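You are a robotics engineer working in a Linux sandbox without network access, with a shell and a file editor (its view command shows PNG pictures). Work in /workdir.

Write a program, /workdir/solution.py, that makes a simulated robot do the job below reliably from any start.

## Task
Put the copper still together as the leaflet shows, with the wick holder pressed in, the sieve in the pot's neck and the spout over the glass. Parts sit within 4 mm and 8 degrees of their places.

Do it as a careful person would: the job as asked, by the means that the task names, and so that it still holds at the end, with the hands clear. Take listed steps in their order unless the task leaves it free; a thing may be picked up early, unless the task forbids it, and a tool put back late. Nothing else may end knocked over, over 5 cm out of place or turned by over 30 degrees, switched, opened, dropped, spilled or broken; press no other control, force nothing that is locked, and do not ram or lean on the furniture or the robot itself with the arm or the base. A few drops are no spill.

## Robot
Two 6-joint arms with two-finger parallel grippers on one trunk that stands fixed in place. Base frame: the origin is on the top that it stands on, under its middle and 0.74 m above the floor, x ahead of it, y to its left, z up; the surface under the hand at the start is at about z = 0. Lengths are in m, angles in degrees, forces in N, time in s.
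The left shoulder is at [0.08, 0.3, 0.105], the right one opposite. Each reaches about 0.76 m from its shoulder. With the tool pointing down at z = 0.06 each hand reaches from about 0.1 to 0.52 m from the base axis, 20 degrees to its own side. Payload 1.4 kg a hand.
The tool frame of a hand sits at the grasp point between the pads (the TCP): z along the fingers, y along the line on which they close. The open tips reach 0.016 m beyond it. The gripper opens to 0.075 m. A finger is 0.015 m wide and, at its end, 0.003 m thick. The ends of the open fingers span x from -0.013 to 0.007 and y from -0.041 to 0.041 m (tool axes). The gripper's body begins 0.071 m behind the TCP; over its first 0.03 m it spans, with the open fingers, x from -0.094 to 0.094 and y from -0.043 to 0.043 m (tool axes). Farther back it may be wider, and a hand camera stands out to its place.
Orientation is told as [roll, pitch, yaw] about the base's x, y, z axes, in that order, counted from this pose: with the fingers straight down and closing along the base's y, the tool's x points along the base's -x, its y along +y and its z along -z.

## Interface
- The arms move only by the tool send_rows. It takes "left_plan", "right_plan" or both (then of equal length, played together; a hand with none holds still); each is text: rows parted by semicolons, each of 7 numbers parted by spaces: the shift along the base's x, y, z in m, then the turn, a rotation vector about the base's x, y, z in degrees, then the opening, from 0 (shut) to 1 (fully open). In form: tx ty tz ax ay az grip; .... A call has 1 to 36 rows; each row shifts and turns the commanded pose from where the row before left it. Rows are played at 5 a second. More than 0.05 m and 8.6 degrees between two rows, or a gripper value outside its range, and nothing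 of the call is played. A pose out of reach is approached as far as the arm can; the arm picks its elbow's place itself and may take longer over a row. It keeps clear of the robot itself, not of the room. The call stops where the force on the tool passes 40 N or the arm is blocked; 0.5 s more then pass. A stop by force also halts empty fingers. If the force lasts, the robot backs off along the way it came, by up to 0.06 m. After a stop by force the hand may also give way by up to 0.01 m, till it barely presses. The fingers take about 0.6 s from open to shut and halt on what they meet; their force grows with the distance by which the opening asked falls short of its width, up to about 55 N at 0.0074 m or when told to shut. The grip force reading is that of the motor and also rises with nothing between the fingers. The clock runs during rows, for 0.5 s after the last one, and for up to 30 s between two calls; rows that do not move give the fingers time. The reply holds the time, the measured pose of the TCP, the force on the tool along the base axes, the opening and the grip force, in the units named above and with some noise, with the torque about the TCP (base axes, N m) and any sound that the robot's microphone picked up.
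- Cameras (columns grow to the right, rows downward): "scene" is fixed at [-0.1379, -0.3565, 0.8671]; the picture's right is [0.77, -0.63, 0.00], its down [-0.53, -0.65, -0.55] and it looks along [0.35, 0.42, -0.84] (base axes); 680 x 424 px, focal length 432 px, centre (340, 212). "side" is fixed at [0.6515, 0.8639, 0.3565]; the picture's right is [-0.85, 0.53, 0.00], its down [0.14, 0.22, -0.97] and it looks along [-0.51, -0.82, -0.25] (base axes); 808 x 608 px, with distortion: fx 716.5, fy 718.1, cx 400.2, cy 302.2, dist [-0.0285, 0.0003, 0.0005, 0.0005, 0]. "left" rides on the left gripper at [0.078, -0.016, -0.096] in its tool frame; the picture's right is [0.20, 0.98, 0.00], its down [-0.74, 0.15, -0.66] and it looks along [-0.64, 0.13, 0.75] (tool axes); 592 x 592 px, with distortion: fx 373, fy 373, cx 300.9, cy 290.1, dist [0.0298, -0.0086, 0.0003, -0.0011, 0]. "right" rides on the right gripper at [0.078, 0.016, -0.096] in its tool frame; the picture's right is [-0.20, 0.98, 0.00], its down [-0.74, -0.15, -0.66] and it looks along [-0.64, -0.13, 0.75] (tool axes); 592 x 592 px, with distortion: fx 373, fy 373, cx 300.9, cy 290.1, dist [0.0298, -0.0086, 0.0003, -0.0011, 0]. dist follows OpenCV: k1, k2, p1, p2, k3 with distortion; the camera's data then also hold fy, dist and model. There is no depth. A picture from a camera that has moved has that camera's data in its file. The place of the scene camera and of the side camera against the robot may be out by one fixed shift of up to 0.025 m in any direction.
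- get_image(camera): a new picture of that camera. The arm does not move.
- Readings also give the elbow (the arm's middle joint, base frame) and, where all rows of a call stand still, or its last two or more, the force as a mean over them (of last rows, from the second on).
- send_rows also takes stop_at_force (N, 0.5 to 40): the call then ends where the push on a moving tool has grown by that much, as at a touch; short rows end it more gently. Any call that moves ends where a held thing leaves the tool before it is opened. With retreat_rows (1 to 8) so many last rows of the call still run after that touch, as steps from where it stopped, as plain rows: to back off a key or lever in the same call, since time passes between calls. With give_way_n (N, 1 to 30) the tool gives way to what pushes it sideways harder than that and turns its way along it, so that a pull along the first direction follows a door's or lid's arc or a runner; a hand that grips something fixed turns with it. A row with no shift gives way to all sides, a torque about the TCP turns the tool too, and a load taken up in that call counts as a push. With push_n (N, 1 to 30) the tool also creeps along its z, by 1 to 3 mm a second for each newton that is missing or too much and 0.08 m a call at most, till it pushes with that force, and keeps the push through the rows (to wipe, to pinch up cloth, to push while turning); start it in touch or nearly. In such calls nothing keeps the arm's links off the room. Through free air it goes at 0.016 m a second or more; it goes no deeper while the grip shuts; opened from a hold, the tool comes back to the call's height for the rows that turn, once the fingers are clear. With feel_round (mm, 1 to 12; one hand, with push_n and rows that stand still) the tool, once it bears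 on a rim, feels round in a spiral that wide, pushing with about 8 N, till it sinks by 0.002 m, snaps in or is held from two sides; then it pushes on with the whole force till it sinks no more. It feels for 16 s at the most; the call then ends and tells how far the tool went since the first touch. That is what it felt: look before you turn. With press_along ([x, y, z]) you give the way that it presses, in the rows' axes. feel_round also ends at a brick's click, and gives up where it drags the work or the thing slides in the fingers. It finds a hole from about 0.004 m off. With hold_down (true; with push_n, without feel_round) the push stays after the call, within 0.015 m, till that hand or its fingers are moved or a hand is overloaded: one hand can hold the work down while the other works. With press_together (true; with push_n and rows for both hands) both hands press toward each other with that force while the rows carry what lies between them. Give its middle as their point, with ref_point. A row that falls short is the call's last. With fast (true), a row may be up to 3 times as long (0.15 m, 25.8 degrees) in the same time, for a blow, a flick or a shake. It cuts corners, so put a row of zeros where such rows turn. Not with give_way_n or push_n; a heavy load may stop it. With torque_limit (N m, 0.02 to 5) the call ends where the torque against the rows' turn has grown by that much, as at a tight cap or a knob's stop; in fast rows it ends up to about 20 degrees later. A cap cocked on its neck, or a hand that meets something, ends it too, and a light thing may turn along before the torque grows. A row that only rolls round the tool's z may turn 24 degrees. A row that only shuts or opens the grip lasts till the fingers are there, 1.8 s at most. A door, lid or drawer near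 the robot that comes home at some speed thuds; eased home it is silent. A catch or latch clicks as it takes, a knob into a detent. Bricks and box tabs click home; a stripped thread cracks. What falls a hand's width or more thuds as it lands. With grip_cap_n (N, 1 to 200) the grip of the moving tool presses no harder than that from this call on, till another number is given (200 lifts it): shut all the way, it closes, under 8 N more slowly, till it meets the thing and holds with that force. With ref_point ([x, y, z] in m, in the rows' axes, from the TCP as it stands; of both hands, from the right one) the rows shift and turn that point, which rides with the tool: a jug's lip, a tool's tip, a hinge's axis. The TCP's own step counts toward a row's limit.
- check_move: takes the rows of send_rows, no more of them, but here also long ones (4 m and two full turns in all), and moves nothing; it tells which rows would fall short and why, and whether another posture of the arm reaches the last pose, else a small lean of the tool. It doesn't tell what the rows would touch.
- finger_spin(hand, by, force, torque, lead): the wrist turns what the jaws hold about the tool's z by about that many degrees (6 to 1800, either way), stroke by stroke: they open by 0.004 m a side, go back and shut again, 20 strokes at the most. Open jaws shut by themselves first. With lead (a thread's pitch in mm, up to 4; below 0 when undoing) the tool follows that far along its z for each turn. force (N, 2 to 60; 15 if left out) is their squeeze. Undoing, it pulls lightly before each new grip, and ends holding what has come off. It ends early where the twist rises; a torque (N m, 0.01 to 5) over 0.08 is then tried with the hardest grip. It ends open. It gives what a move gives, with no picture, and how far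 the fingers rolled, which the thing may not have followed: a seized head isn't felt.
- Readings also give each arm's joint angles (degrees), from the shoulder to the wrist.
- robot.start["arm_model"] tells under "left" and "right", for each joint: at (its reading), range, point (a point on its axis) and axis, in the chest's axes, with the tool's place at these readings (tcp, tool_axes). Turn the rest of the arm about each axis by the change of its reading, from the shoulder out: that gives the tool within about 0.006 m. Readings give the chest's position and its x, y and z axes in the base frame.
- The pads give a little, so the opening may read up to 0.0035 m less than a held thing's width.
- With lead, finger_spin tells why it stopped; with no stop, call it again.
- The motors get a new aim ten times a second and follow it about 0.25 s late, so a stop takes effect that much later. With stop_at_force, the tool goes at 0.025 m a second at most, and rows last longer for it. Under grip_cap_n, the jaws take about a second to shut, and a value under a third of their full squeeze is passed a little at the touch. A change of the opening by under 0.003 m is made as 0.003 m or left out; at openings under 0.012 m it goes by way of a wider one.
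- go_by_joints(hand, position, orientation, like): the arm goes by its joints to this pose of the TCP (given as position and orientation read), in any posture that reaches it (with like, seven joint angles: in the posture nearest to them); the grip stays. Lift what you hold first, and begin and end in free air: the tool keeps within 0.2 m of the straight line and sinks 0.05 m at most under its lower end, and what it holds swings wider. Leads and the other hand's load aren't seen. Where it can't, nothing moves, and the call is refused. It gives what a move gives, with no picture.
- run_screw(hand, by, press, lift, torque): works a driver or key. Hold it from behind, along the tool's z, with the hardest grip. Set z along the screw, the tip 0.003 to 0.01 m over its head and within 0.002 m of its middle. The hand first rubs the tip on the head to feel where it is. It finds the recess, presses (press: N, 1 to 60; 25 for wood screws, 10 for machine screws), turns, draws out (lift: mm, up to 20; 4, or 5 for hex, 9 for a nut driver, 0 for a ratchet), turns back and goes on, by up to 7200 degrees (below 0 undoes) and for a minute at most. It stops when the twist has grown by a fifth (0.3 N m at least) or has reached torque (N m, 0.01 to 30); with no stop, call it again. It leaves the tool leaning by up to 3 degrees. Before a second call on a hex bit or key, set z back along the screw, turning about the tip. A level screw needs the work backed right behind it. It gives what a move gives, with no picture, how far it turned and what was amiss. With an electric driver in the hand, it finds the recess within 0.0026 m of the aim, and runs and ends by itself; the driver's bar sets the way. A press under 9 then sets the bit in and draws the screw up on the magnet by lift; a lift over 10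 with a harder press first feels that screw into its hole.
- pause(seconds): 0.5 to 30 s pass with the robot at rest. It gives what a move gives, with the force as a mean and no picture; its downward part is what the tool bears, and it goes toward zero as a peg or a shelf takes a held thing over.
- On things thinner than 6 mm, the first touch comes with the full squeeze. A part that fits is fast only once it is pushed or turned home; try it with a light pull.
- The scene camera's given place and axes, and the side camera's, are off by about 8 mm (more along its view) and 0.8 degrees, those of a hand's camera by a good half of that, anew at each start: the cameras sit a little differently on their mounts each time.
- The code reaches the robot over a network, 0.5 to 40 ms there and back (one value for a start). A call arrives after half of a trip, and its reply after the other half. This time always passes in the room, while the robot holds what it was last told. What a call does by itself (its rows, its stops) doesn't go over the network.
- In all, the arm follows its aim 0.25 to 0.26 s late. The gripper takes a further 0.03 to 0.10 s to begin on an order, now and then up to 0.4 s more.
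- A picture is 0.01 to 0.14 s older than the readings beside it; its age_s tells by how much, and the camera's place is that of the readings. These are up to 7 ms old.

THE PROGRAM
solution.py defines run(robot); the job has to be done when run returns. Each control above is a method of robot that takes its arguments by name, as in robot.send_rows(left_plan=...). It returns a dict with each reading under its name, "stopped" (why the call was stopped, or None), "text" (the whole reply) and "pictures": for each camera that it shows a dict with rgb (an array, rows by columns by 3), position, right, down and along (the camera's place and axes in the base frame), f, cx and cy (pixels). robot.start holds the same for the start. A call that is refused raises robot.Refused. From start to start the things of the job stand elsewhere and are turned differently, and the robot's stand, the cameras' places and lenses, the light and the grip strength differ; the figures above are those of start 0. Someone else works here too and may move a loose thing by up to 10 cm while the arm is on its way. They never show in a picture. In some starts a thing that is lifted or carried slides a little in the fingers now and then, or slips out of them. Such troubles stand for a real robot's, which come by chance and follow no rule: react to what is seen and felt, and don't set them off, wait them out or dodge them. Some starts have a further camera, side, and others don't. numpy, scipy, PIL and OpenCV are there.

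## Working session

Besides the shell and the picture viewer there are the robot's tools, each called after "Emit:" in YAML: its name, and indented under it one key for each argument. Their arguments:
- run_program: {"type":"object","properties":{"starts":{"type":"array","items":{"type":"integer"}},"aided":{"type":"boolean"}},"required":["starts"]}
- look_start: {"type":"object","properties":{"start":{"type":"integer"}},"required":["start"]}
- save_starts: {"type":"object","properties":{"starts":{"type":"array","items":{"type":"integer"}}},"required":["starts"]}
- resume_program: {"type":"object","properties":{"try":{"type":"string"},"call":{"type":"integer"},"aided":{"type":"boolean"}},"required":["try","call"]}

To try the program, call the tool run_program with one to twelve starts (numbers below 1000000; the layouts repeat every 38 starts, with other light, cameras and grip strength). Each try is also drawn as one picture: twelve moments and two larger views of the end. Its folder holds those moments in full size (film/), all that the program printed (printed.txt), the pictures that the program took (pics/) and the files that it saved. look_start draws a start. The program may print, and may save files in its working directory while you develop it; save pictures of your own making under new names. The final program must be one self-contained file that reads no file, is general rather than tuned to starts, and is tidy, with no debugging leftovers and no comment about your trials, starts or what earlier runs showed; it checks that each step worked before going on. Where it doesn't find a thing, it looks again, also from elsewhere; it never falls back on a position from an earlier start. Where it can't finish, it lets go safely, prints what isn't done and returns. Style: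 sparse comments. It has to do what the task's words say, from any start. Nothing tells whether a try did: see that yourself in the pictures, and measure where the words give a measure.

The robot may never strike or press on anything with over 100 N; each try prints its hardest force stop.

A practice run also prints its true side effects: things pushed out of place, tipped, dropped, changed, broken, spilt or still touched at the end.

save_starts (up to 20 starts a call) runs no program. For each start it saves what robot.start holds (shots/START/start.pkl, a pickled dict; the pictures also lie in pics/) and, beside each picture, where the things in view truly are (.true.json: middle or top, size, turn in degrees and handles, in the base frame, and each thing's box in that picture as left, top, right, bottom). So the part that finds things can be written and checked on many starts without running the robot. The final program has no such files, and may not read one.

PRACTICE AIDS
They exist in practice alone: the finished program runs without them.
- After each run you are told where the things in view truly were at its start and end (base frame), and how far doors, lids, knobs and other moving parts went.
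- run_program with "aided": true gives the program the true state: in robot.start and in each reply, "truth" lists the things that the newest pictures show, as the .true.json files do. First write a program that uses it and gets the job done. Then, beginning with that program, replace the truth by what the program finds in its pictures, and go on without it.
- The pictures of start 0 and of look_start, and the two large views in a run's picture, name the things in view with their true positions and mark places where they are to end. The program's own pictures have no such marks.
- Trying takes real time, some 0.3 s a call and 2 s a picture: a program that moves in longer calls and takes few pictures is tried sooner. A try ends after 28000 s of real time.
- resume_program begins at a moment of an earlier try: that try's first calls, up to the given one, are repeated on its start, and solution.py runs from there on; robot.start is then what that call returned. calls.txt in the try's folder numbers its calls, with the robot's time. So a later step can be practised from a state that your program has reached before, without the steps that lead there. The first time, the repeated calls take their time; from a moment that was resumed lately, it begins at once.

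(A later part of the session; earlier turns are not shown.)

```bash
cd /workdir; cat src/h_plan.py
```

```text
from g_sight import *


# ---------------------------------------------------------------- where the parts belong

# What each part sits on, where on it, and how far it is let down into it (mm).
SEATS = {
    'burner': ('board', (0, 0, 20), 7),
    'wick': ('burner', (0, 0, 20.8), 9.2),
    'trivet': ('board', (0, 0, 20), 12),
    'pot': ('trivet', (0, 0, 60.2), 7.7),
    'sieve': ('pot', (0, 0, 71), 18.7),
    'column': ('pot', (0, 0, 78.3), 11.6),
    'dome': ('column', (0, 0, 45), 11.8),
    'glass': ('board', (196, 0, 20), 5),
    'pail': ('board', (130, 0, 70), 14),
    'coil': ('pail', (0, 0, 2.5), 30.5),
    'pipe': ('dome', (0, 0, -19.2), 12),
    'thermometer': ('pipe', (0, 0, 116.5), 16.2),
}
FOLDS = {'trivet': 3, 'pail': 1, 'pipe': 1}


def seat(world, name):
    base, at, _ = SEATS[name]
    p = apply(world.where(base), np.array(at) * MM)
    if name != 'pipe':
        return shift(p) @ spin(2, heading(world.where('board')))
    neck, cup = apply(world.where('dome'), [0, 0, 74 * MM]), apply(world.where('coil'), [0, 0, 122 * MM])
    way = unit((cup - neck) * [1, 1, 0])
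    spare = (cup - neck) @ way - 130 * MM
    return shift(np.r_[neck[:2], p[2]] + 0.3 * spare * way) @ spin(2, np.arctan2(way[1], way[0]))


def headroom(name):
    """How far above its seat the part is clear of everything."""
    return (87.2 if name == 'coil' else SEATS[name][2]) * MM


def turned_like(name, T, model):
    """T turned about its axis to the model's heading, as far as the part's symmetry allows."""
    angle = heading(inv(T) @ model)
    pitch = 2 * np.pi / FOLDS[name] if name in FOLDS else 1e-6
    return T @ spin(2, pitch * np.round(angle / pitch))


def unrolled(name, T):
    if name in FOLDS:
        return T
    return pose((spin(2, np.arctan2(T[1, 2], T[0, 2])) @ spin(1, tilt(T)))[:3, :3], T[:3, 3])


# ---------------------------------------------------------------- grips

Zone = namedtuple('Zone', 'width spots cost frame wall turns', defaults=(0, np.eye(4), 0, (0,)))
Grips = namedtuple('Grips', 'frames widths depths costs grace')
BACK, LIFT = 45 * MM, 25 * MM


def on_arc(index):
    path = SHAPES['pipe'].solids[2].path
    way = path[index + 1] - path[index - 1]
    return shift(path[index]) @ spin(1, np.arctan2(way[0], way[2]))


def askew(name):
    """Zones in which the jaws take a small turned part by two opposite corners."""
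    rz = SHAPES[name].solids[0].rz
    rz = np.r_[rz, rz * [-1, 1]]
    for angle in DEG * np.arange(15, 91, 15):
        along = rz @ [np.cos(angle), np.sin(angle)]
        a, b = rz[along > along.max() - 1e-6].mean(0), rz[along < along.min() + 1e-6].mean(0)
        if np.ptp(along) > 0.88 * norm(a - b):
            yield Zone(np.ptp(along) / MM, [(0, 11.5)], 3, shift([0, *(a + b) / 2]) @ spin(0, angle))


# The jaws close across the z axis of a zone's frame, or across a wall round it.
# A spot is a height along that axis and how far beyond the TCP it is held (mm).
ZONES = {
    'burner': [Zone(47.8, [(14, 8), (15, 11), (17, 11), (10, 3)])],
    'wick': [Zone(22, [(15, 11), (18, 11), (17, 8)]), *askew('wick')],
    'trivet': [Zone(10.2, [(63, 3)], wall=42.8, turns=range(0, 120, 15)),
               Zone(7.2, [(35, 6)], 3, shift([0, 0.043, 0]), turns=range(0, 360, 30)),
               *(Zone(9.8, [(0, 4)], 3, spin(2, a * DEG) @ shift([0.0428, 0, 0.063]) @ spin(0, np.pi / 2), turns=(0, 180))
                 for a in (0, 30, 60))],
    'pot': [Zone(48, [(81, 0), (83, 6), (80, 10)])],
    'sieve': [Zone(12.2, [(29, 4), (30, 9), (32, 11)]), Zone(39.6, [(1.2, 10)], 3)],
    'column': [Zone(47.8, [(42, 0), (44, 7), (30, 0)])],
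    'dome': [Zone(19, [(67, 4), (68, 9)]), Zone(58.8, [(29, 2)], 2)],
    'glass': [Zone(39.8, [(27, 0), (29, 6), (20, 3)])],
    'pail': [Zone(3.9, [(83, 7)], wall=35.5, turns=range(0, 360, 15)), Zone(71, [(62, 5)], 1, turns=range(0, 360, 15))],
    'coil': [Zone(18, [(102.5, 8), (105, 10), (108, 4)]), Zone(50.6, [(62, -3), (62, 6)], 2), Zone(10, [(22, 8)], 4)],
    'pipe': [*(Zone(9.6, [(0, depth)], cost, on_arc(k), turns=range(0, 360, 30))
               for k, cost in ((12, 0.5), (17, 0), (22, 0.2)) for depth in (2, 12.5)),
             Zone(12.2, [(122, 4)], 1.5, turns=range(0, 360, 30))],
    'thermometer': [Zone(29.8, [(24.7, 3), (24.7, 8), (23, 11.5), (21, 12)]), *askew('thermometer')],
}
PAD = np.array([(x, 0, z) for z in np.arange(15.5, -35, -4)
                for x in np.linspace(0.71 * z - 16, 6.5, int(7 - z / 5))]) * MM


@cache
def grips(name):
    """The tool's poses in the part's frame at which the hand fits round it."""
    shape, arm, found = SHAPES[name], Arm('left'), []
    rolls = spin(2, np.arange(6) * np.pi / 3 if name == 'coil' else np.zeros(1))

    def distance(frames, points):
        points = apply(frames, points)
        return np.min([shape.distance(apply(T, points.reshape(-1, 3))) for T in rolls], 0).reshape(points.shape[:2])

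    for zone in ZONES[name]:
        leans = np.arange(-180, 180, 15 if name == 'pipe' or zone.cost > 2 else 7.5)
        height, depth, side, turn, lean = np.array([(*spot, side, turn, lean) for spot in zone.spots for turn in zone.turns
                                                    for side in {zone.wall, -zone.wall} for lean in leans]).T
        frames = (zone.frame @ spin(2, turn * DEG) @ shift(np.c_[0 * side, side, height] * MM) @ spin(1, lean * DEG)
                  @ pose(DOWN) @ shift(np.c_[4 * (side != 0), 0 * side, -depth] * MM))
        width = zone.width * MM
        gap = min(width + (22 if zone.wall else 16) * MM, FULL)
        balls, pads = arm.hand_balls(gap), PAD + [0, width / 2 + (3.5 if zone.wall else 0.8) * MM, 0]
        ok, least = np.ones(len(frames), bool), np.where(balls[:, 3] < 11 * MM, min(4 * MM, (gap - width) / 3), 8 * MM)
        for back in (0, 0.012, 0.025):
            ok[ok] = (distance(frames[ok] @ shift(-back * UP), balls[:, :3]) - balls[:, 3] > least).all(1)
        ok[ok] = distance(frames[ok], np.r_[pads, pads * [1, -1, 1]]).min(1) > 0
        v = apply(inv(frames @ arm.lens()), [[0, 0, 0]])[:, 0]
        unseen = np.clip(abs(v[:, 1] / np.maximum(v[:, 2], MM) + 0.2) - 0.4, 0, 0.6)
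        cost = zone.cost + 0.5 * (depth / 11) ** 2 + unseen + (lean / (30 if zone.wall else 150)) ** 2
        found.append([frames[ok], np.full(ok.sum(), width), depth[ok] * MM, cost[ok], np.zeros(ok.sum())])
    return Grips(*map(np.concatenate, zip(*found)))


# ---------------------------------------------------------------- plans

Move = namedtuple('Move', 'name arm width gap depth take leave lay_by')
Care = namedtuple('Care', 'play clearance room')
EASY, TIGHT = Care(14 * MM, 4 * MM, 3 * DEG), Care(8 * MM, 2 * MM, 2 * DEG)
LAYS = {name: [spin(1, angle * DEG) for angle in {'wick': (0, 90), 'coil': (90,), 'thermometer': (57, 90, 100)}.get(name, (0,))]
        for name in PARTS}
LAYS['pipe'] = [spin(0, np.pi / 2), spin(0, -np.pi / 2)]
UNDERSIDE = np.r_[LINK_BALLS[3], CAMERA_BALLS, FINGER_BALLS[[0, 1, -6]]]


def opening(width, care):
    return min(max(width, 10 * MM) + care.play, FULL)


def stations(arm, tools, lift):
    """The postures at the part, drawn back from it, and raised."""
    return arm.solve(np.array([tools, tools @ shift(-BACK * UP), shift(lift * UP) @ tools]))


class Place:
    """A pose of a part, and what it costs each arm to hold it there with each grip and turn."""

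    def __init__(self, world, name, T, lift, choice, care, without=()):
        self.world, self.lift, self.choice, self.care, self.without = world, lift, choice, care, [name, *without]
        count = FOLDS.get(name, 24 if abs(T[2, 2]) > 0.99 else 48)
        self.turned, self.centre = T @ spin(2, np.arange(count) * 2 * np.pi / count), apply(T, SHAPES[name].centre)
        self.cost, self.checked = np.full((2, len(choice.frames), count), np.inf, np.float32), [False, False]
        rows = np.einsum('tj,gjk->gtk', self.turned[:, 2], choice.frames)
        low = rows[..., :3] @ UNDERSIDE[:, :3].T + rows[..., 3:] - UNDERSIDE[:, 3]
        low[..., -3:] -= abs(rows[..., 1:2]) * choice.widths[:, None, None] / 2
        grip, turn = np.nonzero(low.min(-1) > -3 * MM * choice.grace[:, None])
        tools = self.turned[turn] @ choice.frames[grip]
        for k, arm in enumerate(world.arms.values()):
            reach = norm(tools[:, :2, 3] - foot(arm.hand)[:2])
            near = np.flatnonzero(reach < 0.76)
            near = near[room(arm.solve(tools[near])) > 0]
            spare = room(stations(arm, tools[near], lift)).min(0)
            cost = 2 * np.maximum(1 - spare / (15 * DEG), 0) ** 2 + (reach[near] / 0.5) ** 2
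            self.cost[k, grip[near], turn[near]] = np.where(spare > care.room * (1 - choice.grace[grip[near]]), cost, np.inf)
        self.best = self.cost.min(2)
        points = apply(shift(LIFT / 2 * UP) @ T, SHAPES[name].balls[:, :3])
        if (world.gaps(points, SHAPES[name].balls[:, 3], [*self.without, *FIXTURES, *earlier(name)]) < -MM).any():
            self.best, self.checked = self.best + np.inf, [True, True]

    def check(self, k):
        """Adds the cost of coming close to other things."""
        arm = list(self.world.arms.values())[k]
        for width in np.unique(self.choice.widths):
            grip, turn = np.nonzero(np.isfinite(self.cost[k]) & (self.choice.widths == width)[:, None])
            at, back, raised = stations(arm, self.turned[turn] @ self.choice.frames[grip], self.lift)
            spare, least = np.full(len(at), FAR), self.care.clearance - 6 * MM * self.choice.grace[grip]
            for q in (at, back, (at + back) / 2, raised):
                for some in np.array_split(np.flatnonzero(spare > least), len(at) // 300 + 1):
                    if len(some):
                        spare[some] = np.minimum(spare[some], self.world.clearance(
                            arm, q[some], opening(width, self.care), self.without, alone=True, tips=2.5))
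            self.cost[k, grip, turn] += np.where(spare > least, 3 * np.maximum(1 - spare / 0.022, 0) ** 2, np.inf)
        self.best, self.checked[k] = self.cost.min(2), True

    def tool(self, k, grip):
        return self.turned[self.cost[k, grip].argmin()] @ self.choice.frames[grip]


def earlier(name):
    return PARTS[:PARTS.index(name)]


def lay_bys(world, name, count, avoid):
    """Poses on free parts of the table, clear of some points, in which the part can be put down."""
    grid = apply(world.where('board'), np.mgrid[-0.48:0.6:0.015, -0.27:0.33:0.015, 0.005:0.006].reshape(3, -1).T)
    taken = np.min([world.gaps(grid + z * UP, 0, [name], table=False) for z in (0, 0.025, 0.055)], 0) < 8 * MM
    taken |= ~world.on_table(grid, -0.03)
    cells, shape = grid[~taken, :2], SHAPES[name]
    free = cKDTree(grid[taken, :2]).query(cells)[0]
    reach = np.sort([norm(cells - foot(hand)[:2]) for hand in SIDE], 0)
    worth = 10 * np.minimum(free, 0.11) - 4 * abs(reach[0] - 0.35) - 3 * np.maximum(reach[1] - 0.45, 0)
    size = max(norm(apply(R, shape.balls[:, :3] - shape.centre)[:, :2]).max() for R in LAYS[name])
    worth[(free < size + 0.01) | (reach[0] < 0.17)] = -np.inf
    for point in avoid:
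        worth[norm(cells - point[:2]) < size + 0.13] = -np.inf
    found = []
    for _ in range(count):
        if worth.max() == -np.inf:
            break
        cell = cells[worth.argmax()]
        worth[norm(cells - cell) < 0.28 / np.sqrt(count)] = -np.inf
        for R in LAYS[name]:
            for yaw in np.arange(0, 360 / FOLDS.get(name, 1), 30 if name in FOLDS or abs(R[2, 2]) < 0.999 else 360):
                T = spin(2, yaw * DEG) @ R
                found.append(shift([*cell - apply(T, shape.centre)[:2], -lowest(name, T)]) @ T)
    return found


def cheapest(places, goals, in_hand, price):
    """The cheapest moves to one of the first places, each as (from, arm, grip, to), and their cost."""
    costs, legs, source, best = np.array([place.best for place in places]), [], None, ([], np.inf)
    for _ in range(4):
        down = (in_hand + costs).reshape(len(places), -1)
        legs.append((down.argmin(1), source))
        if down[:goals].min() < best[1]:
            moves, to = [], down[:goals].min(1).argmin()
            for how, origin in legs[::-1]:
                k, grip = divmod(how[to], costs.shape[2])
                moves.insert(0, (None if origin is None else origin[k, grip], k, grip, to))
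                to = moves[0][0]
            best = moves, down[:goals].min()
        up = down.min(1)[:, None, None] + costs + price
        up[:goals] = np.inf
        source, in_hand = up.argmin(0), up.min(0)
    return best


def plan(world, name, care, shunned=(), without=(), avoid=()):
    """The first move on the part's way to its seat, or else to a place clear of the points to avoid, and the whole cost."""
    arms, holder, choice = list(world.arms.values()), world.holder(name), grips(name)
    price, start, found = choice.costs + 4, None, (None, np.inf)
    for tried in shunned:
        price = price + 4 * (norm(offset(choice.frames, tried)[:, 3:]) < 20 * DEG)
    if holder:
        choice = Grips(*(np.r_[a, [b]] for a, b in zip(choice, (inv(world.poses[name]), holder.gap + MM, 0, 0, 1))))
        price = np.r_[price, np.inf]
    else:
        start = Place(world, name, unrolled(name, world.where(name)), LIFT, choice, care, without)
        for k in (0, 1):
            start.checked[k] or start.check(k)
        if start.best.min() == np.inf:
            return found
    in_hand = np.full((2, len(price)), np.inf) if holder else start.best + price
    if holder:
        in_hand[arms.index(holder), -1] = 6
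    places = [] if len(avoid) else [Place(world, name, seat(world, name), headroom(name) + 0.015, choice, care, without)]
    for count, enough in ((0, 12), (6, 19), (24, np.inf)):
        places += [Place(world, name, T, LIFT, choice, care, without) for T in lay_bys(world, name, count, avoid)]
        while places:
            moves, cost = cheapest(places, len(places) if len(avoid) else 1, in_hand, price)
            open_points = [(places[j], k) for i, k, _, to in moves for j in (i, to) if j is not None and not places[j].checked[k]]
            if moves and not open_points:
                _, k, grip, to = moves[0]
                found = Move(name, arms[k], choice.widths[grip], opening(choice.widths[grip], care), choice.depths[grip],
                             start and start.tool(k, grip), places[to].tool(k, grip), to > 0 or len(avoid) > 0), cost
            if not open_points:
                break
            open_points[0][0].check(open_points[0][1])
        if found[1] < enough:
            break
    return found


def next_move(world, name, shunned):
    """The next move for the sake of this part: with it, or with another that is in the way."""
    points = np.array([world.centre(name), seat(world, name)[:3, 3]])

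    def attempt(part, without=()):
        for care in (EASY, TIGHT):
            if move := plan(world, part, care, shunned[part], without, () if part == name else points)[0]:
                return move

    loads = [arm.load for arm in world.arms.values() if arm.load]
    if move := attempt(loads[0] if loads else name):
        return move
    loose = [part for part in PARTS[PARTS.index(name) + 1:] if part in world.poses and not loads]
    nearness = {part: norm(apply(world.where(part), SHAPES[part].balls[:, :3])[:, None, :2] - points[:, :2]).min() for part in loose}
    loose = [part for part in sorted(loose, key=nearness.get) if nearness[part] < 0.16]
    for count in range(1, len(loose) + 1):
        if attempt(name, loose[:count]):
            for part in loose[count - 1::-1]:
                if move := attempt(part):
                    return move
    raise Trouble(f'no way to bring the {name} to its place')


COLLAR, STRADDLE, PUSH = 20.8 * MM, 10 * MM, 32


def plan_press(world, name):
    """The arm, and the tool's pose from the top of the part, for a push with the fingertips."""
    yaw, lean = DEG * np.mgrid[0:360:15, -40:31:10].reshape(2, -1)
    frames = spin(2, yaw) @ spin(1, lean) @ pose(DOWN) @ shift(np.c_[5 * np.sign(lean), 0 * lean, 0 * lean - 15.5] * MM)
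    tools, options = shift(apply(world.where(name), [0, 0, COLLAR])) @ frames, []
    for arm in world.arms.values():
        q = arm.solve(shift(np.array([-0.05, 0, BACK])[:, None, None] * UP) @ tools)
        spare = np.min([world.clearance(arm, some, STRADDLE, [name], alone=True) for some in q[1:]], 0)
        cost = (lean / 0.5) ** 2 + norm(tools[:, :2, 3] - foot(arm.hand)[:2]) - np.minimum(room(q).min(0), 0.2) * 5
        cost[(room(q).min(0) < 2 * DEG) | (spare < 4 * MM)] = np.inf
        options.append((cost.min(), arm, frames[cost.argmin()]))
    cost, arm, frame = min(options, key=lambda option: option[0])
    if cost == np.inf:
        raise Trouble(f'no way to press the {name}')
    return arm, frame
```

```bash
cd /workdir; cat src/i_job.py dev/wrap.py
```

```text
from h_plan import *


# ---------------------------------------------------------------- the job

PARKS = DEG * np.array([[turn, -20, 75, 65, 0, 0] for turn in (-70, -35, 0, 35, 70)])
IN_HAND = np.r_[[1.5 * MM] * 3, [2 * DEG] * 3]
LET_GO = np.r_[[1.5 * MM] * 2, 3 * MM, [2.5 * DEG] * 3]
FEET = {'trivet': LEGS, 'pail': [(0, 0, 0), (25, 0, 0)], 'pipe': [(0, 0, 81), (130, 0, 0)]}
PROBES = MM * np.array([(0, 0, 0), (0, 0, 0), (0, 0, 0), (1.3, 0, 0), (-0.7, 1.1, 0), (-0.7, -1.1, 0), (0, 0, 0)])


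def feet(name):
    return np.array(FEET.get(name, [(0, 0, 0)])) * MM


CELLS = np.mgrid[-0.14:0.67:0.04, -0.82:0.83:0.04, 0.02:0.03].reshape(3, -1).T


class Job(Driver):
    def __init__(self, robot):
        super().__init__(robot, World())
        self.done, self.shunned, self.unloaded, self.pressed = [], {name: [] for name in PARTS}, {}, False

    # ------------------------------------------------------------ looking

    def look(self, arm):
        """Takes a picture in, and forgets the things that are not where they were."""
        world = self.world
        shot = self.robot.get_image(camera=arm.hand)['pictures'][arm.hand]
        sure = [name for name in FIXTURES if world.proof.get(name, 0) > 0.75]
        sight = Sight(world, arm, shot)
        matches = sight.absorb([name for name in SHAPES if name not in self.done + sure])
        for name, match in matches.items():
            if match.area > 150 and match.score < 0.15 and name not in sure and not world.holder(name):
                if sight.extent(name, world.where(name))[2] > 0.6:
                    world.forget(name)
                    self.done = [other for other in self.done if other != name]
        return matches

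    def view(self, points, weights, spans):
        """Looks at the points with the free arm that can do it best. Returns that arm, or None."""
        world = self.world
        options = [(*choose_view(world, arm, points, weights, spans, self.rng), arm)
                   for arm in world.arms.values() if not arm.load]
        worth, q, arm = max(options, key=lambda option: option[0])
        try:
            if worth > 0:
                self.go(arm, q, FULL)
                self.look(arm)
                return arm
        except Trouble as trouble:
            print(trouble)
        return None

    def inspect(self, name, span=0.2):
        points = apply(self.world.where(name), SHAPES[name].balls[::7, :3])
        ones = np.ones(len(points))
        for stretch in (1, 1.3, 1.8):
            if self.view(points, ones, ones * stretch * max(span, 1.8 * SHAPES[name].radius)):
                return

    def find(self, names):
        """Looks over the table, and closely at whatever hints at them, till these things are known."""
        world, spans, unseen = self.world, np.array([[0.36], [0.2]]) + 0 * CELLS[:, 0], np.ones((2, len(CELLS)))

        def around(point, width):
            return np.exp(-(norm((CELLS - point)[:, :2]) / width) ** 2)

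        for _ in range(70):
            missing = [name for name in names if name not in world.poses]
            hints = sum(around(world.centre(name), 0.03) for name in names if world.proof.get(name, 1) < 0.55) * unseen[1]
            if not missing and hints.max() < 0.1:
                return
            hints += sum(around(world.clues[name], 0.03) for name in missing if name in world.clues) * unseen[1]
            likely = sum(0.03 + around(world.last_seen[name], 0.15) if name in world.last_seen else 1 for name in missing)
            weights = unseen * [[1], [0.04]] * likely * world.on_table(CELLS) + [[0], [25]] * hints
            weights *= world.gaps(CELLS, 0, PARTS, table=False) > -5 * MM
            some = weights > 1e-4 * weights.max()
            arm = self.view(CELLS[some.nonzero()[1]], weights[some], spans[some])
            if arm:
                camera = arm.tool() @ arm.lens()
                shown = quality(camera, CELLS, spans) * unhidden(world, arm, camera[:3, 3], CELLS + 0.02 * UP)
                unseen *= (1 - 0.85 * shown) * np.where(weights == weights.max(), 0.8, 1)
        if missing:
            raise Trouble(f'cannot find the {" and the ".join(missing)}')

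    def watch(self, arm, doubt=0.25 * IN_HAND):
        """Looks at how the load lies in the hand."""
        name = arm.load
        for scale in (1, 8):
            self.world.loosen(name, np.minimum(scale * doubt, 4 * IN_HAND))
            match = self.look(arm).get(name)
            if match and match.score > 0.7:
                return
        if not match or match.score < 0.4:
            self.world.forget(name)
            self.friction[arm.hand].reload(self.unloaded[arm.hand])
            raise Trouble(f'the {name} is not in the hand')

    # ------------------------------------------------------------ single moves

    def make_way(self, arm, postures):
        """Parks the other arm clear of these postures."""
        other = self.world.other(arm)
        points, radii = arm.balls(postures, FULL)
        spots, sizes = other.balls(PARKS, FULL)
        worth = np.minimum([separation(points, radii, spot, sizes).min() for spot in spots], 0.12)
        worth += self.world.clearance(other, PARKS, FULL, alone=True) - 0.03 * travel(PARKS, other.q)
        if travel(PARKS[worth.argmax()], other.q) > 0.02:
            self.go(other, PARKS[worth.argmax()])

    def withdraw(self, arm, gap):
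        self.grip(arm, gap)
        self.reach(arm, arm.tool() @ shift(-BACK * UP), 0.25)

    def pick(self, name, move):
        """Takes the part up, unless it turns out to lie elsewhere."""
        world, arm, planned = self.world, move.arm, self.world.where(name)
        grip = inv(planned) @ move.take

        def target(back):
            if name not in world.poses:
                raise Trouble(f'the {name} has gone')
            T = world.where(name)
            T = T @ spin(2, heading(inv(T) @ planned)) if name not in FOLDS else T
            if norm(offset(move.take, T @ grip) / [1, 1, 1, 40, 40, 40]) > 6 * MM:
                raise Trouble(f'the {name} lies elsewhere')
            return T @ grip @ shift(-back * UP)

        q = arm.solve(move.take @ shift(-np.array([0.12, 0.095, 0.07, BACK])[:, None] * UP))
        self.make_way(arm, q)
        for outlook in q[:3][(room(q[:3]) > 2 * DEG) & (world.clearance(arm, q[:3], FULL) > 0.015)][:1]:
            self.go(arm, outlook, FULL)
            self.look(arm)
        self.go(arm, arm.solve(target(BACK)), move.gap)
        self.look(arm)
        self.settle(arm, target(BACK - 5 * MM), np.zeros((1, 3)), 1.5 * MM)
        try:
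            self.reach(arm, target(6 * MM), 0.2)
            self.look(arm)
            self.settle(arm, target(0), [move.depth * UP], 0.9 * MM)
            self.grip(arm, 0, grip_cap_n=30 if name == 'glass' else 200)
            if abs(arm.gap + MM - move.width) > (8 if name == 'wick' else 5) * MM:
                self.shunned[name].append(inv(unrolled(name, planned)) @ move.take)
                raise Trouble(f'the fingers missed the {name}')
        except Trouble:
            self.withdraw(arm, move.gap)
            raise
        world.put(name, inv(arm.tool()) @ world.where(name), IN_HAND, 1)
        arm.load, self.unloaded[arm.hand] = name, self.friction[arm.hand].terms[:, 0].copy()
        self.friction[arm.hand].reload()
        self.reach(arm, shift(LIFT * UP) @ arm.tool(), 0.15)
        self.watch(arm)

    def release(self, arm, gap):
        world, name = self.world, arm.load
        T, arm.load = world.where(name), None
        world.put(name, T, LET_GO, 0.6)
        self.friction[arm.hand].reload(self.unloaded[arm.hand])
        self.withdraw(arm, gap)
        return self.look(arm).get(name)

    def lay(self, name, move):
        """Puts the part down on the table."""
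        world, arm = self.world, move.arm

        def target(height):
            return shift((height - lowest(name, move.leave @ world.poses[name])) * UP) @ move.leave

        self.make_way(arm, arm.solve(target(LIFT)[None]))
        self.go(arm, arm.solve(target(LIFT)))
        self.watch(arm)
        self.reach(arm, target(4 * MM), 0.2)
        self.reach(arm, target(-MM), 0.06, free=False)
        self.release(arm, move.gap)

    def insert(self, name, move):
        """Lets the part down into its seat."""
        world, arm, depth = self.world, move.arm, SEATS[name][2] * MM

        def target(height, aside=np.zeros(3)):
            T = turned_like(name, seat(world, name), move.leave @ world.poses[name])
            return shift(height * UP + aside) @ T @ inv(world.poses[name])

        def hover(height, aside=np.zeros(3)):
            self.settle(arm, target(height, aside), apply(world.poses[name], feet(name)), 0.65 * MM)

        def height():
            return (apply(world.where(name), feet(name)) - apply(seat(world, name), feet(name)))[:, 2].max()

        self.make_way(arm, arm.solve(target(headroom(name))[None]))
        self.go(arm, arm.solve(target(headroom(name) + 0.015)))
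        self.watch(arm)
        if headroom(name) > depth:
            hover(headroom(name) + 4 * MM)
            self.watch(arm)
        for aside in PROBES:
            self.reach(arm, target(depth + 4 * MM), 0.15)
            self.watch(arm)
            hover(depth + 1.5 * MM, aside)
            self.reach(arm, target(max(depth - 7 * MM, -2 * MM), aside), 0.04, free=False)
            world.loosen(arm.hand, ARM_DOUBT[18:])
            self.watch(arm, 0.5 * IN_HAND)
            if height() < max(depth - 4 * MM, 1.5 * MM):
                break
        else:
            self.reach(arm, target(headroom(name) + 0.015), 0.15)
            raise Trouble(f'the {name} does not go in')
        for lower in (2 * MM, 6 * MM):
            if height() > MM:
                self.reach(arm, shift(-(height() + lower) * UP) @ arm.tool(), 0.08, free=False)
        self.release(arm, move.gap)

    def press(self, name):
        """Pushes the part home with a fingertip on either side of its middle."""
        world = self.world
        arm, frame = plan_press(world, name)

        def target(height):
            return shift(apply(world.where(name), [0, 0, COLLAR]) + height * UP) @ frame

        self.make_way(arm, arm.solve(target(BACK)[None]))
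        self.go(arm, arm.solve(target(BACK)), STRADDLE)
        self.look(arm)
        self.reach(arm, target(0.012), 0.2)
        self.look(arm)
        self.settle(arm, target(2 * MM), [0.015 * UP], 0.8 * MM)
        idle, force = np.array(self.reply[arm.hand + '_contact_force']), np.zeros(3)
        try:
            for _ in range(12):
                step = np.clip((force - PUSH * UP) / 1500, -0.012, 0.012) - 0.001 * UP
                self.play(arm, arm.solve(shift(np.linspace(0, step, 4)[[1, 2, 3, 3]]) @ arm.tool(self.aimed(arm))))
                force = np.array(self.reply[arm.hand + '_contact_force']) - idle
                if force[2] > PUSH - 2:
                    self.pressed = True
                    break
        finally:
            self.reach(arm, target(0.004), 0.1, free=False)
            self.reach(arm, target(BACK), 0.2)
        world.loosen(name, LET_GO)
        self.look(arm)

    def seated(self, name, proud=0.0):
        world = self.world
        if name not in world.poses or world.holder(name):
            return False
        T = turned_like(name, seat(world, name), world.where(name))
        step = offset(T, world.where(name))
        miss = apply(world.where(name), feet(name)) - apply(T, feet(name))
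        miss[:, 2] -= np.clip(miss[:, 2], 0, proud)
        return norm(miss).max() < 3 * MM and norm(step[3:]) < 5 * DEG + 10 * proud

    def advance(self, name):
        """Takes one step with the part."""
        world = self.world
        self.find([name, *FIXTURES])
        if name == 'wick' and not self.pressed and self.seated(name, 0.012):
            return self.press(name)
        if self.seated(name):
            T = turned_like(name, seat(world, name), world.where(name))
            world.assume(name, T, [MM, MM, 0.5 * MM, 0.03, 0.03, 1] if name == 'coil' else [MM, MM, 0.3 * MM, 0.005, 0.005, 1])
            self.done.append(name)
            return
        move = next_move(world, name, self.shunned)
        if not move.arm.load:
            self.pick(move.name, move)
        elif move.lay_by:
            self.lay(move.name, move)
        else:
            self.insert(name, move)

    def assemble(self):
        if not self.world.poses:
            for arm in self.world.arms.values():
                self.glide(arm, [DEG * np.array([0, 15, 70, 70, 0, 0]), REST])
            self.find(list(SHAPES))
        steps = dict.fromkeys(PARTS, 0)
        while todo := [name for name in PARTS if name not in self.done]:
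            name = todo[0]
            steps[name] += 1
            if steps[name] > 14:
                raise Trouble(f'gave up on the {name}')
            try:
                self.advance(name)
            except Trouble as trouble:
                print(trouble)

    def work(self):
        try:
            self.assemble()
        except Trouble as trouble:
            print(trouble)
        for arm in self.world.arms.values():
            try:
                self.go(arm, PARKS[2])
            except Trouble as trouble:
                print(trouble)
        print('not done:', [name for name in PARTS if name not in self.done])


def run(robot):
    Job(robot).work()
"""Development only: runs the job with a log, snapshots and errors against the truth."""
import os; os.environ.setdefault('OPENBLAS_NUM_THREADS','1')
from truth import *
import still,pickle,time,traceback,functools,resource,glob,builtins
cv2.setNumThreads(1)
np.set_printoptions(precision=1,suppress=True,linewidth=250)
LOG=[None]
def log(*a):
    LOG[0]=LOG[0] or open('log.txt','a')
    builtins.print(*a,file=LOG[0],flush=True)
def say(*a): log('!!',*a)
still.print=say
class Spy:
    def __init__(s,robot): s.r=robot; s.start=robot.start; s.Refused=robot.Refused; s.n=0; s.pics=0; s.truth=robot.start.get('truth'); s.t=0; s.known={}
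    def __getattr__(s,k):
        f=getattr(s.r,k)
        def call(**kw):
            s.n+=1; r=f(**kw)
            if k=='get_image': s.pics+=1; s.truth=r.get('truth'); s.shot=r['pictures'][kw['camera']]; s.known.update({NAMES[t['name']]:t for t in s.truth or [] if t['name'] in NAMES})
            else:
                s.t=r.get('t',s.t)
                if r.get('stopped'): log('   STOP',r['stopped'])
                extra=[l for l in r['text'].split('\n') if 'sound' in l or 'heard' in l]
                if extra: log('   SOUND',extra)
            return r
        return call
def mid(n): return np.array([{'pail':.013,'pipe':.065}.get(n,0),0,(SHAPES[n].high[2])/2])
def errors(w,truth,names):
    out=[]
    for t in truth or []:
        n=NAMES.get(t['name'])
        if n in names and n in w.poses and n!='leaflet':
            T=w.where(n); out.append('%s%s/%.1f(%.1f)'%(n[:4],(1e3*(apply(T,mid(n))-t['centre'])).round(1),tilt(T)/DEG,t['tilt']))
    return ' '.join(out)
class Logged(Job):
    focus=None
    def __getstate__(s): return {k:v for k,v in s.__dict__.items() if k not in('robot','reply')}
    def look(s,arm,*a,**k):
        w=s.world; before=pickle.dumps(w); t=time.process_time(); known=set(w.poses)
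        m=super().look(arm,*a,**k); r=s.robot
        os.makedirs('looks',exist_ok=True)
        pickle.dump(dict(before=before,after=pickle.dumps(w),hand=arm.hand,done=list(s.done),truth=r.truth,call=r.n,shot={k:v for k,v in r.shot.items() if k!='rgb'}),open('looks/%03d.pkl'%r.pics,'wb'))
        names=[s.focus,SEATS[s.focus][0]] if s.focus else list(set(w.poses)-known)
        log('  pic',r.pics,'c%d'%r.n,arm.hand[0],'%.1fs'%(time.process_time()-t),' '.join('%s:%.2f/%d'%(n[:4],m[n].score,m[n].area) for n in m if n in names or (m[n].score<.5 and m[n].area>100)),'|',errors(w,r.truth,names))
        return m
    def advance(s,name,*a):
        s.focus=name; os.makedirs('snaps',exist_ok=True); pickle.dump(s,open('snaps/%04d_%s.pkl'%(s.robot.n,name),'wb'))
        log('ADVANCE',name,'call',s.robot.n,'t %.0f'%s.robot.t,'cpu %.0f'%time.process_time()); return super().advance(name,*a)
def traced(name):
    f=getattr(Job,name)
    def g(s,*a,**k):
        log(' ',name,*[x if isinstance(x,str) else x.hand if isinstance(x,Arm) else '' for x in a]); return f(s,*a,**k)
    setattr(Logged,name,g)
for n in('pick','lay','insert','release','inspect','press','rescue'):
    if hasattr(Job,n): traced(n)
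_plan=still.next_move
def plan(world,name,*a):
    t=time.process_time(); m=_plan(world,name,*a)
    log('  plan',m.name,m.arm.hand,'w %.0f gap %.0f d %.0f'%(m.width*1e3,m.gap*1e3,m.depth*1e3),'lay' if m.lay_by else 'seat','lean',None if m.take is None else round(180-tilt(m.take)/DEG),round(180-tilt(m.leave)/DEG),'%.1fs'%(time.process_time()-t)); return m
still.next_move=plan
def finish(job):
    w=job.world; pickle.dump(job,open('end.pkl','wb'))
    print('t %.0f calls %d pics %d cpu %.0f MB %d'%(job.robot.t,job.robot.n,job.robot.pics,time.process_time(),resource.getrusage(0).ru_maxrss/1e3),'todo',[n for n in PARTS if n not in job.done][:3])
def align(w,tr):
    n=[k for k in tr if k in w.poses and k!='leaflet']; A=np.array([apply(w.where(k),mid(k)) for k in n]); B=np.array([tr[k]['centre'] for k in n])
    R=Rotation.align_vectors((B-B.mean(0))*[1,1,0],(A-A.mean(0))*[1,1,0])[0]; E=R.apply(A-A.mean(0))-(B-B.mean(0))
    return ' '.join('%s %.0f/%.0f'%(k[:4],1e3*norm(e),tilt(w.where(k))/DEG-tr[k]['tilt']) for k,e in zip(n,E) if norm(e)>.0025 or abs(tilt(w.where(k))/DEG-tr[k]['tilt'])>5)
def survey(robot):
    spy=Spy(robot); job=Logged(spy)
    try:
        for arm in job.world.arms.values(): job.glide(arm,[DEG*np.array([0,15,70,70,0,0]),REST])
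        job.find(list(SHAPES))
    except Exception: log(traceback.format_exc()); print(traceback.format_exc()[-300:])
    print('off:',align(job.world,spy.known),'weak',{k:round(v,2) for k,v in job.world.proof.items() if v<.55}); finish(job)
def run(robot,snap=None):
    spy=Spy(robot)
    if snap:
        job=pickle.load(open(snap,'rb')); job.robot=spy; job.reply=robot.start
    else: job=Logged(spy)
    try: job.work()
    except Exception: log(traceback.format_exc()); print(traceback.format_exc()[-400:])
    finish(job)
class Aided(Logged):
    """Seeded with the fitted layout; loose things follow the truth."""
    def seed(s):
        k=int(os.getcwd().split('start')[-1])%38; w=s.world
        for n,T in pickle.load(open('/workdir/data/poses.pkl','rb'))[k].items():
            w.put(n,T,[.001,.001,2e-4,.002,.002,.004] if abs(T[2,2])>.999 else [.001,.001,.0007,.05,.05,.05]); w.proof[n]=.9
        w.loosen('leaflet',[.002,.002,.002,.01,.01,.01])
    def look(s,arm,*a,**k):
        w=s.world; r=s.robot; f=r.get_image; reply=f(camera=arm.hand); r.get_image=lambda camera:reply
        for t in r.truth or []:
            n=NAMES.get(t['name'])
            if n not in PARTS: continue
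            off=9 if n not in w.poses else norm(apply(w.where(n),mid(n))-t['centre'])
            if w.holder(n):
                if off>.02:
                    log('   DROPPED',n,errors(w,[t],[n])); w.holder(n).load=None; del w.poses[n]; off=9
                else: w.loosen(n,IN_HAND*(.2+off/.002))
            if not w.holder(n) and (off>.008 or abs(tilt(w.where(n))/DEG-t['tilt'])>15):
                log('   TRUTH',n,errors(w,[t],[n])); T=from_truth(t,{'coil':270}.get(n,180))
                if n in w.poses and abs(tilt(w.where(n))/DEG-t['tilt'])<3 and n not in FOLDS and t['tilt']>3: T=shift(t['centre']-apply(w.where(n),mid(n)))@w.where(n)
                w.put(n,T,[.001,.001,.0007,.05,.05,.05])
            elif off>.0015 and not w.holder(n): w.loosen(n,LET_GO*.5)
            measure(w,n,t); w.proof[n]=.9
        absorb=Sight.absorb; Sight.absorb=lambda x,search:absorb(x,[]); forget=World.forget; World.forget=lambda *a:0; done=s.done
        try: return super().look(arm,*a,**k)
        finally: del r.get_image; Sight.absorb=absorb; World.forget=forget; s.done=done
    def watch(s,arm,doubt=0.25*IN_HAND):
        n=arm.load; s.world.loosen(n,doubt); s.look(arm)
        if not arm.load: s.friction[arm.hand].reload(s.unloaded[arm.hand]); raise Trouble(f'the {n} is not in the hand')
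def measure(w,n,t):
    """Kalman update with the true centre, tilt and heading."""
    up=t['tilt']<4; a=w.holder(n)
    def h():
        T=w.where(n); v=list(apply(T,mid(n))-t['centre'])+(list(T[:2,2]) if up else [tilt(T)-t['tilt']*DEG])
        if n in FOLDS and up:
            per=2*np.pi/FOLDS[n]; v.append((heading(T)-t['yaw']*DEG+per/2)%per-per/2)
        return np.array(v)
    sd=np.r_[[.0007]*3,[max(t['tilt'],.7)*DEG]*2 if up else [.8*DEG],[1*DEG]*(n in FOLDS and up)]
    st=w.state(); h0=h(); idx=np.r_[w.slots[n],w.slots[a.hand] if a else []].astype(int); J=np.zeros((len(h0),len(w.cov)))
    for i in idx:
        x=np.zeros(len(w.cov)); x[i]=1e-6; w.restore(st,x); J[:,i]=(h()-h0)/1e-6
    K=w.cov@J.T@np.linalg.inv(J@w.cov@J.T+np.diag(sd**2)); w.restore(st,-K@h0); c=w.cov-K@J@w.cov; w.cov=(c+c.T)/2
def aided(robot,snap=None,skip=()):
    spy=Spy(robot)
    if snap: job=pickle.load(open(snap,'rb')); job.robot=spy; job.reply=robot.start
    else: job=Aided(spy)
    try:
        if not snap:
            job.seed()
            for arm in job.world.arms.values(): job.glide(arm,[DEG*np.array([0,15,70,70,0,0]),REST])
            for arm in job.world.arms.values():
                P=apply(job.world.where('board'),[[0,0,.02],[.13,0,.07],[.2,0,.02]]); 
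                for sp in(.36,.22):
                    q=choose_view(job.world,arm,P,np.ones(3),np.full(3,sp),job.rng)[1]
                    if q is not None: job.go(arm,q); job.look(arm)
                job.go(arm,REST)
        job.work()
    except Exception: log(traceback.format_exc()); print(traceback.format_exc()[-400:])
    finish(job)
```

```bash
cd /workdir; for s in 114 116 134 149; do echo == $s; grep -v "  pic " runs/023_start$s/log.txt | tail -22 | cut -c1-200; done
```

```text
== 114
  plan coil left w 20 gap 34 d 0 seat lean None 52 0.0s
  insert coil 
!! no free way for the left arm
ADVANCE coil call 302 t 419 cpu 113
  plan coil left w 20 gap 34 d 0 seat lean None 52 0.0s
  insert coil 
!! no free way for the left arm
ADVANCE coil call 302 t 419 cpu 120
  plan coil left w 20 gap 34 d 0 seat lean None 52 0.0s
  insert coil 
!! no free way for the left arm
ADVANCE coil call 302 t 419 cpu 127
  plan coil left w 20 gap 34 d 0 seat lean None 52 0.0s
  insert coil 
!! no free way for the left arm
ADVANCE coil call 302 t 419 cpu 134
  plan coil left w 20 gap 34 d 0 seat lean None 52 0.0s
  insert coil 
!! no free way for the left arm
!! gave up on the coil
!! no free way for the left arm
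!! not done: ['coil', 'pipe', 'thermometer']
== 116
ADVANCE sieve call 179 t 328 cpu 180
  plan sieve left w 13 gap 27 d 0 lay lean None 7 0.6s
  lay sieve 
!! no free way for the left arm
ADVANCE sieve call 179 t 328 cpu 195
  plan sieve left w 13 gap 27 d 0 lay lean None 7 0.6s
  lay sieve 
!! no free way for the left arm
ADVANCE sieve call 179 t 328 cpu 211
  plan sieve left w 13 gap 27 d 0 lay lean None 7 0.6s
  lay sieve 
!! no free way for the left arm
ADVANCE sieve call 179 t 328 cpu 226
  plan sieve left w 13 gap 27 d 0 lay lean None 7 0.5s
  lay sieve 
!! no free way for the left arm
ADVANCE sieve call 179 t 328 cpu 242
  plan sieve left w 13 gap 27 d 0 lay lean None 7 0.6s
  lay sieve 
!! no free way for the left arm
!! gave up on the sieve
!! not done: ['sieve', 'column', 'dome', 'glass', 'pail', 'coil', 'pipe', 'thermometer']
== 134
ADVANCE pail call 307 t 463 cpu 216
  plan pail right w 74 gap 75 d 0 seat lean None 45 0.0s
  insert pail 
!! no free way for the right arm
ADVANCE pail call 307 t 463 cpu 235
  plan pail right w 74 gap 75 d 0 seat lean None 45 0.0s
  insert pail 
!! no free way for the right arm
ADVANCE pail call 307 t 463 cpu 256
  plan pail right w 74 gap 75 d 0 seat lean None 45 0.0s
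  insert pail 
!! no free way for the right arm
ADVANCE pail call 307 t 463 cpu 274
  plan pail right w 74 gap 75 d 0 seat lean None 45 0.0s
  insert pail 
!! no free way for the right arm
ADVANCE pail call 307 t 463 cpu 292
  plan pail right w 74 gap 75 d 0 seat lean None 45 0.0s
  insert pail 
!! no free way for the right arm
!! gave up on the pail
!! not done: ['pail', 'coil', 'pipe', 'thermometer']
== 149
ADVANCE thermometer call 395 t 581 cpu 96
  plan thermometer right w 30 gap 38 d 12 lay lean 30 50 5.7s
  pick thermometer 
ADVANCE thermometer call 408 t 632 cpu 111
  plan thermometer right w 29 gap 43 d 0 lay lean None 50 6.8s
  lay thermometer 
!! no free way for the right arm
ADVANCE thermometer call 408 t 632 cpu 128
  plan thermometer right w 29 gap 43 d 0 lay lean None 50 6.4s
  lay thermometer 
!! no free way for the right arm
ADVANCE thermometer call 408 t 632 cpu 142
  plan thermometer right w 29 gap 43 d 0 lay lean None 50 6.4s
  lay thermometer 
!! no free way for the right arm
ADVANCE thermometer call 408 t 632 cpu 156
  plan thermometer right w 29 gap 43 d 0 lay lean None 50 6.7s
  lay thermometer 
!! no free way for the right arm
!! gave up on the thermometer
!! no free way for the right arm
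!! not done: ['thermometer']
```

```bash
cd /workdir; for s in 121 131 148; do echo == $s; grep -v "  pic " runs/023_start$s/log.txt | tail -32 | cut -c1-200; done; grep -h "DROPPED\|TRUTH\|SOUND" runs/023*/log.txt | cut -c1-150 | head -70
```

```text
== 121
   TRUTH pipe pipe[213. 259. -60.]/15.0(87.0)
   TRUTH thermometer ther[210.  259.  -53.1]/22.0(83.0)
!! the thermometer lies elsewhere
ADVANCE thermometer call 500 t 747 cpu 89
  plan thermometer left w 30 gap 44 d 8 lay lean 106 20 5.4s
  pick thermometer 
   TRUTH pipe pipe[-63.  61.  -1.]/87.0(81.0)
   TRUTH thermometer ther[-136.   100.9   -2. ]/83.0(84.0)
!! the thermometer lies elsewhere
ADVANCE thermometer call 503 t 760 cpu 95
  plan thermometer left w 30 gap 44 d 12 lay lean 106 3 9.3s
  pick thermometer 
   TRUTH pipe pipe[-10.  88.   0.]/81.0(84.0)
   TRUTH thermometer ther[-41.  164.   -2.1]/83.9(85.0)
!! the thermometer lies elsewhere
ADVANCE thermometer call 506 t 777 cpu 105
  plan thermometer right w 30 gap 44 d 12 lay lean 55 40 11.6s
  pick thermometer 
   SOUND ['heard: thud, thud, thud, thud']
   TRUTH pipe pipe[133. -98. 298.]/84.0(94.0)
   TRUTH thermometer ther[-281.   389.  1091.9]/84.9(57.0)
!! the thermometer lies elsewhere
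ADVANCE thermometer call 509 t 798 cpu 116
!! no way to bring the thermometer to its place
ADVANCE thermometer call 509 t 798 cpu 116
!! no way to bring the thermometer to its place
ADVANCE thermometer call 509 t 798 cpu 116
!! no way to bring the thermometer to its place
ADVANCE thermometer call 509 t 798 cpu 117
!! no way to bring the thermometer to its place
!! gave up on the thermometer
!! not done: ['thermometer']
== 131
  pick coil 
!! no free way for the right arm
ADVANCE coil call 382 t 546 cpu 97
  plan coil right w 18 gap 32 d 10 seat lean 46 60 0.1s
  pick coil 
!! no free way for the right arm
ADVANCE coil call 382 t 546 cpu 107
  plan coil right w 18 gap 32 d 10 seat lean 46 60 0.1s
  pick coil 
!! no free way for the right arm
ADVANCE coil call 382 t 546 cpu 117
  plan coil right w 18 gap 32 d 10 seat lean 46 60 0.1s
  pick coil 
   TRUTH coil coil[ 7. -2.  6.]/105.0(90.0)
!! the coil lies elsewhere
ADVANCE coil call 384 t 579 cpu 125
  plan coil right w 18 gap 32 d 10 seat lean 17 82 0.1s
  pick coil 
!! no free way for the right arm
ADVANCE coil call 384 t 579 cpu 129
  plan coil right w 18 gap 32 d 10 seat lean 17 82 0.1s
  pick coil 
!! no free way for the right arm
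ADVANCE coil call 384 t 579 cpu 137
  plan coil right w 18 gap 32 d 10 seat lean 17 82 0.1s
  pick coil 
ADVANCE coil call 395 t 611 cpu 142
  plan coil right w 20 gap 34 d 0 seat lean None 83 0.0s
  insert coil 
  release right 
!! gave up on the coil
!! not done: ['coil', 'pipe', 'thermometer']
== 148
!! no free way for the right arm
ADVANCE pail call 323 t 439 cpu 137
  plan pipe right w 10 gap 24 d 0 lay lean None 15 0.6s
  lay pipe 
!! no free way for the right arm
ADVANCE pail call 323 t 439 cpu 151
  plan pipe right w 10 gap 24 d 0 lay lean None 15 0.6s
  lay pipe 
!! no free way for the right arm
ADVANCE pail call 323 t 439 cpu 167
  plan pipe right w 10 gap 24 d 0 lay lean None 15 0.6s
  lay pipe 
!! no free way for the right arm
ADVANCE pail call 323 t 439 cpu 182
  plan pipe right w 10 gap 24 d 0 lay lean None 15 0.5s
  lay pipe 
!! no free way for the right arm
ADVANCE pail call 323 t 439 cpu 198
  plan pipe right w 10 gap 24 d 0 lay lean None 15 0.6s
  lay pipe 
  release right 
   TRUTH pipe pipe[-15.4  -5.3  -7.6]/83.2(94.0)
ADVANCE pail call 332 t 497 cpu 202
  plan pail right w 71 gap 75 d 5 seat lean 45 45 0.0s
  pick pail 
!! no free way for the right arm
ADVANCE pail call 332 t 497 cpu 213
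  plan pail right w 71 gap 75 d 5 seat lean 45 45 0.0s
  pick pail 
!! no free way for the right arm
!! gave up on the pail
!! not done: ['pail', 'coil', 'pipe', 'thermometer']
   SOUND ['heard: snap']
   SOUND ['heard: snap']
   SOUND ['heard: snap']
   TRUTH thermometer ther[14.8 -1.3  6.8]/100.2(57.0)
   TRUTH thermometer ther[ 4.  9. -5.]/57.0(90.0)
   SOUND ['heard: thud, thud, thud']
   TRUTH pot pot[-184.   41.   68.]/0.0(49.0)
   TRUTH sieve siev[-201.  232.  151.]/0.0(96.0)
   TRUTH column colu[-198.   250.1  163. ]/0.0(90.0)
   TRUTH dome dome[-135.1  247.7  214.1]/0.0(108.0)
   TRUTH pipe pipe[-20.7  64.9   3.8]/0.1(15.0)
   DROPPED thermometer ther[-47.2  -0.8  23. ]/0.1(22.0)
   TRUTH thermometer 
   TRUTH pipe pipe[213. 259. -60.]/15.0(87.0)
   TRUTH thermometer ther[210.  259.  -53.1]/22.0(83.0)
   TRUTH pipe pipe[-63.  61.  -1.]/87.0(81.0)
   TRUTH thermometer ther[-136.   100.9   -2. ]/83.0(84.0)
   TRUTH pipe pipe[-10.  88.   0.]/81.0(84.0)
   TRUTH thermometer ther[-41.  164.   -2.1]/83.9(85.0)
   SOUND ['heard: thud, thud, thud, thud']
   TRUTH pipe pipe[133. -98. 298.]/84.0(94.0)
   TRUTH thermometer ther[-281.   389.  1091.9]/84.9(57.0)
   SOUND ['heard: snap']
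   TRUTH burner burn[ 18.  -57.   -0.1]/0.0(0.0)
   TRUTH burner burn[ 11.  -33.4   0.1]/0.4(0.0)
   SOUND ['heard: snap']
   TRUTH thermometer ther[ 0.2 10.6 -0.5]/89.1(90.0)
   DROPPED pipe pipe[-3.2 55.1 23.9]/90.7(94.0)
   TRUTH pipe 
   SOUND ['heard: snap']
   TRUTH coil coil[10.5  9.7  0.1]/89.5(90.0)
   TRUTH coil coil[ 2.   1.9 -6.1]/89.9(105.0)
   TRUTH coil coil[ 7. -2.  6.]/105.0(90.0)
   TRUTH coil coil[-7.5 -4.8  1.8]/90.2(90.0)
   SOUND ['heard: snap']
   TRUTH pot pot[-10.9 -57.9   0.1]/0.0(0.0)
   TRUTH pot pot[-2.  -8.4  0. ]/0.1(0.0)
   SOUND ['heard: snap']
   DROPPED column colu[  62.1 -372.5  184.2]/0.2(0.0)
   TRUTH column 
   SOUND ['heard: snap']
   SOUND ['heard: thud']
   DROPPED pot pot[ -83.  -355.3  112.1]/2.2(0.0)
   TRUTH pot 
   TRUTH pipe pipe[-15.4  -5.3  -7.6]/83.2(94.0)
   SOUND ['heard: snap']
   TRUTH thermometer ther[11.  -8.2  8.1]/101.2(57.0)
   TRUTH thermometer ther[12. 12. -0.]/57.0(57.0)
   SOUND ['heard: thud, thud, thud']
   DROPPED thermometer ther[192.2 115.  327.2]/0.7(180.0)
   TRUTH thermometer 
```

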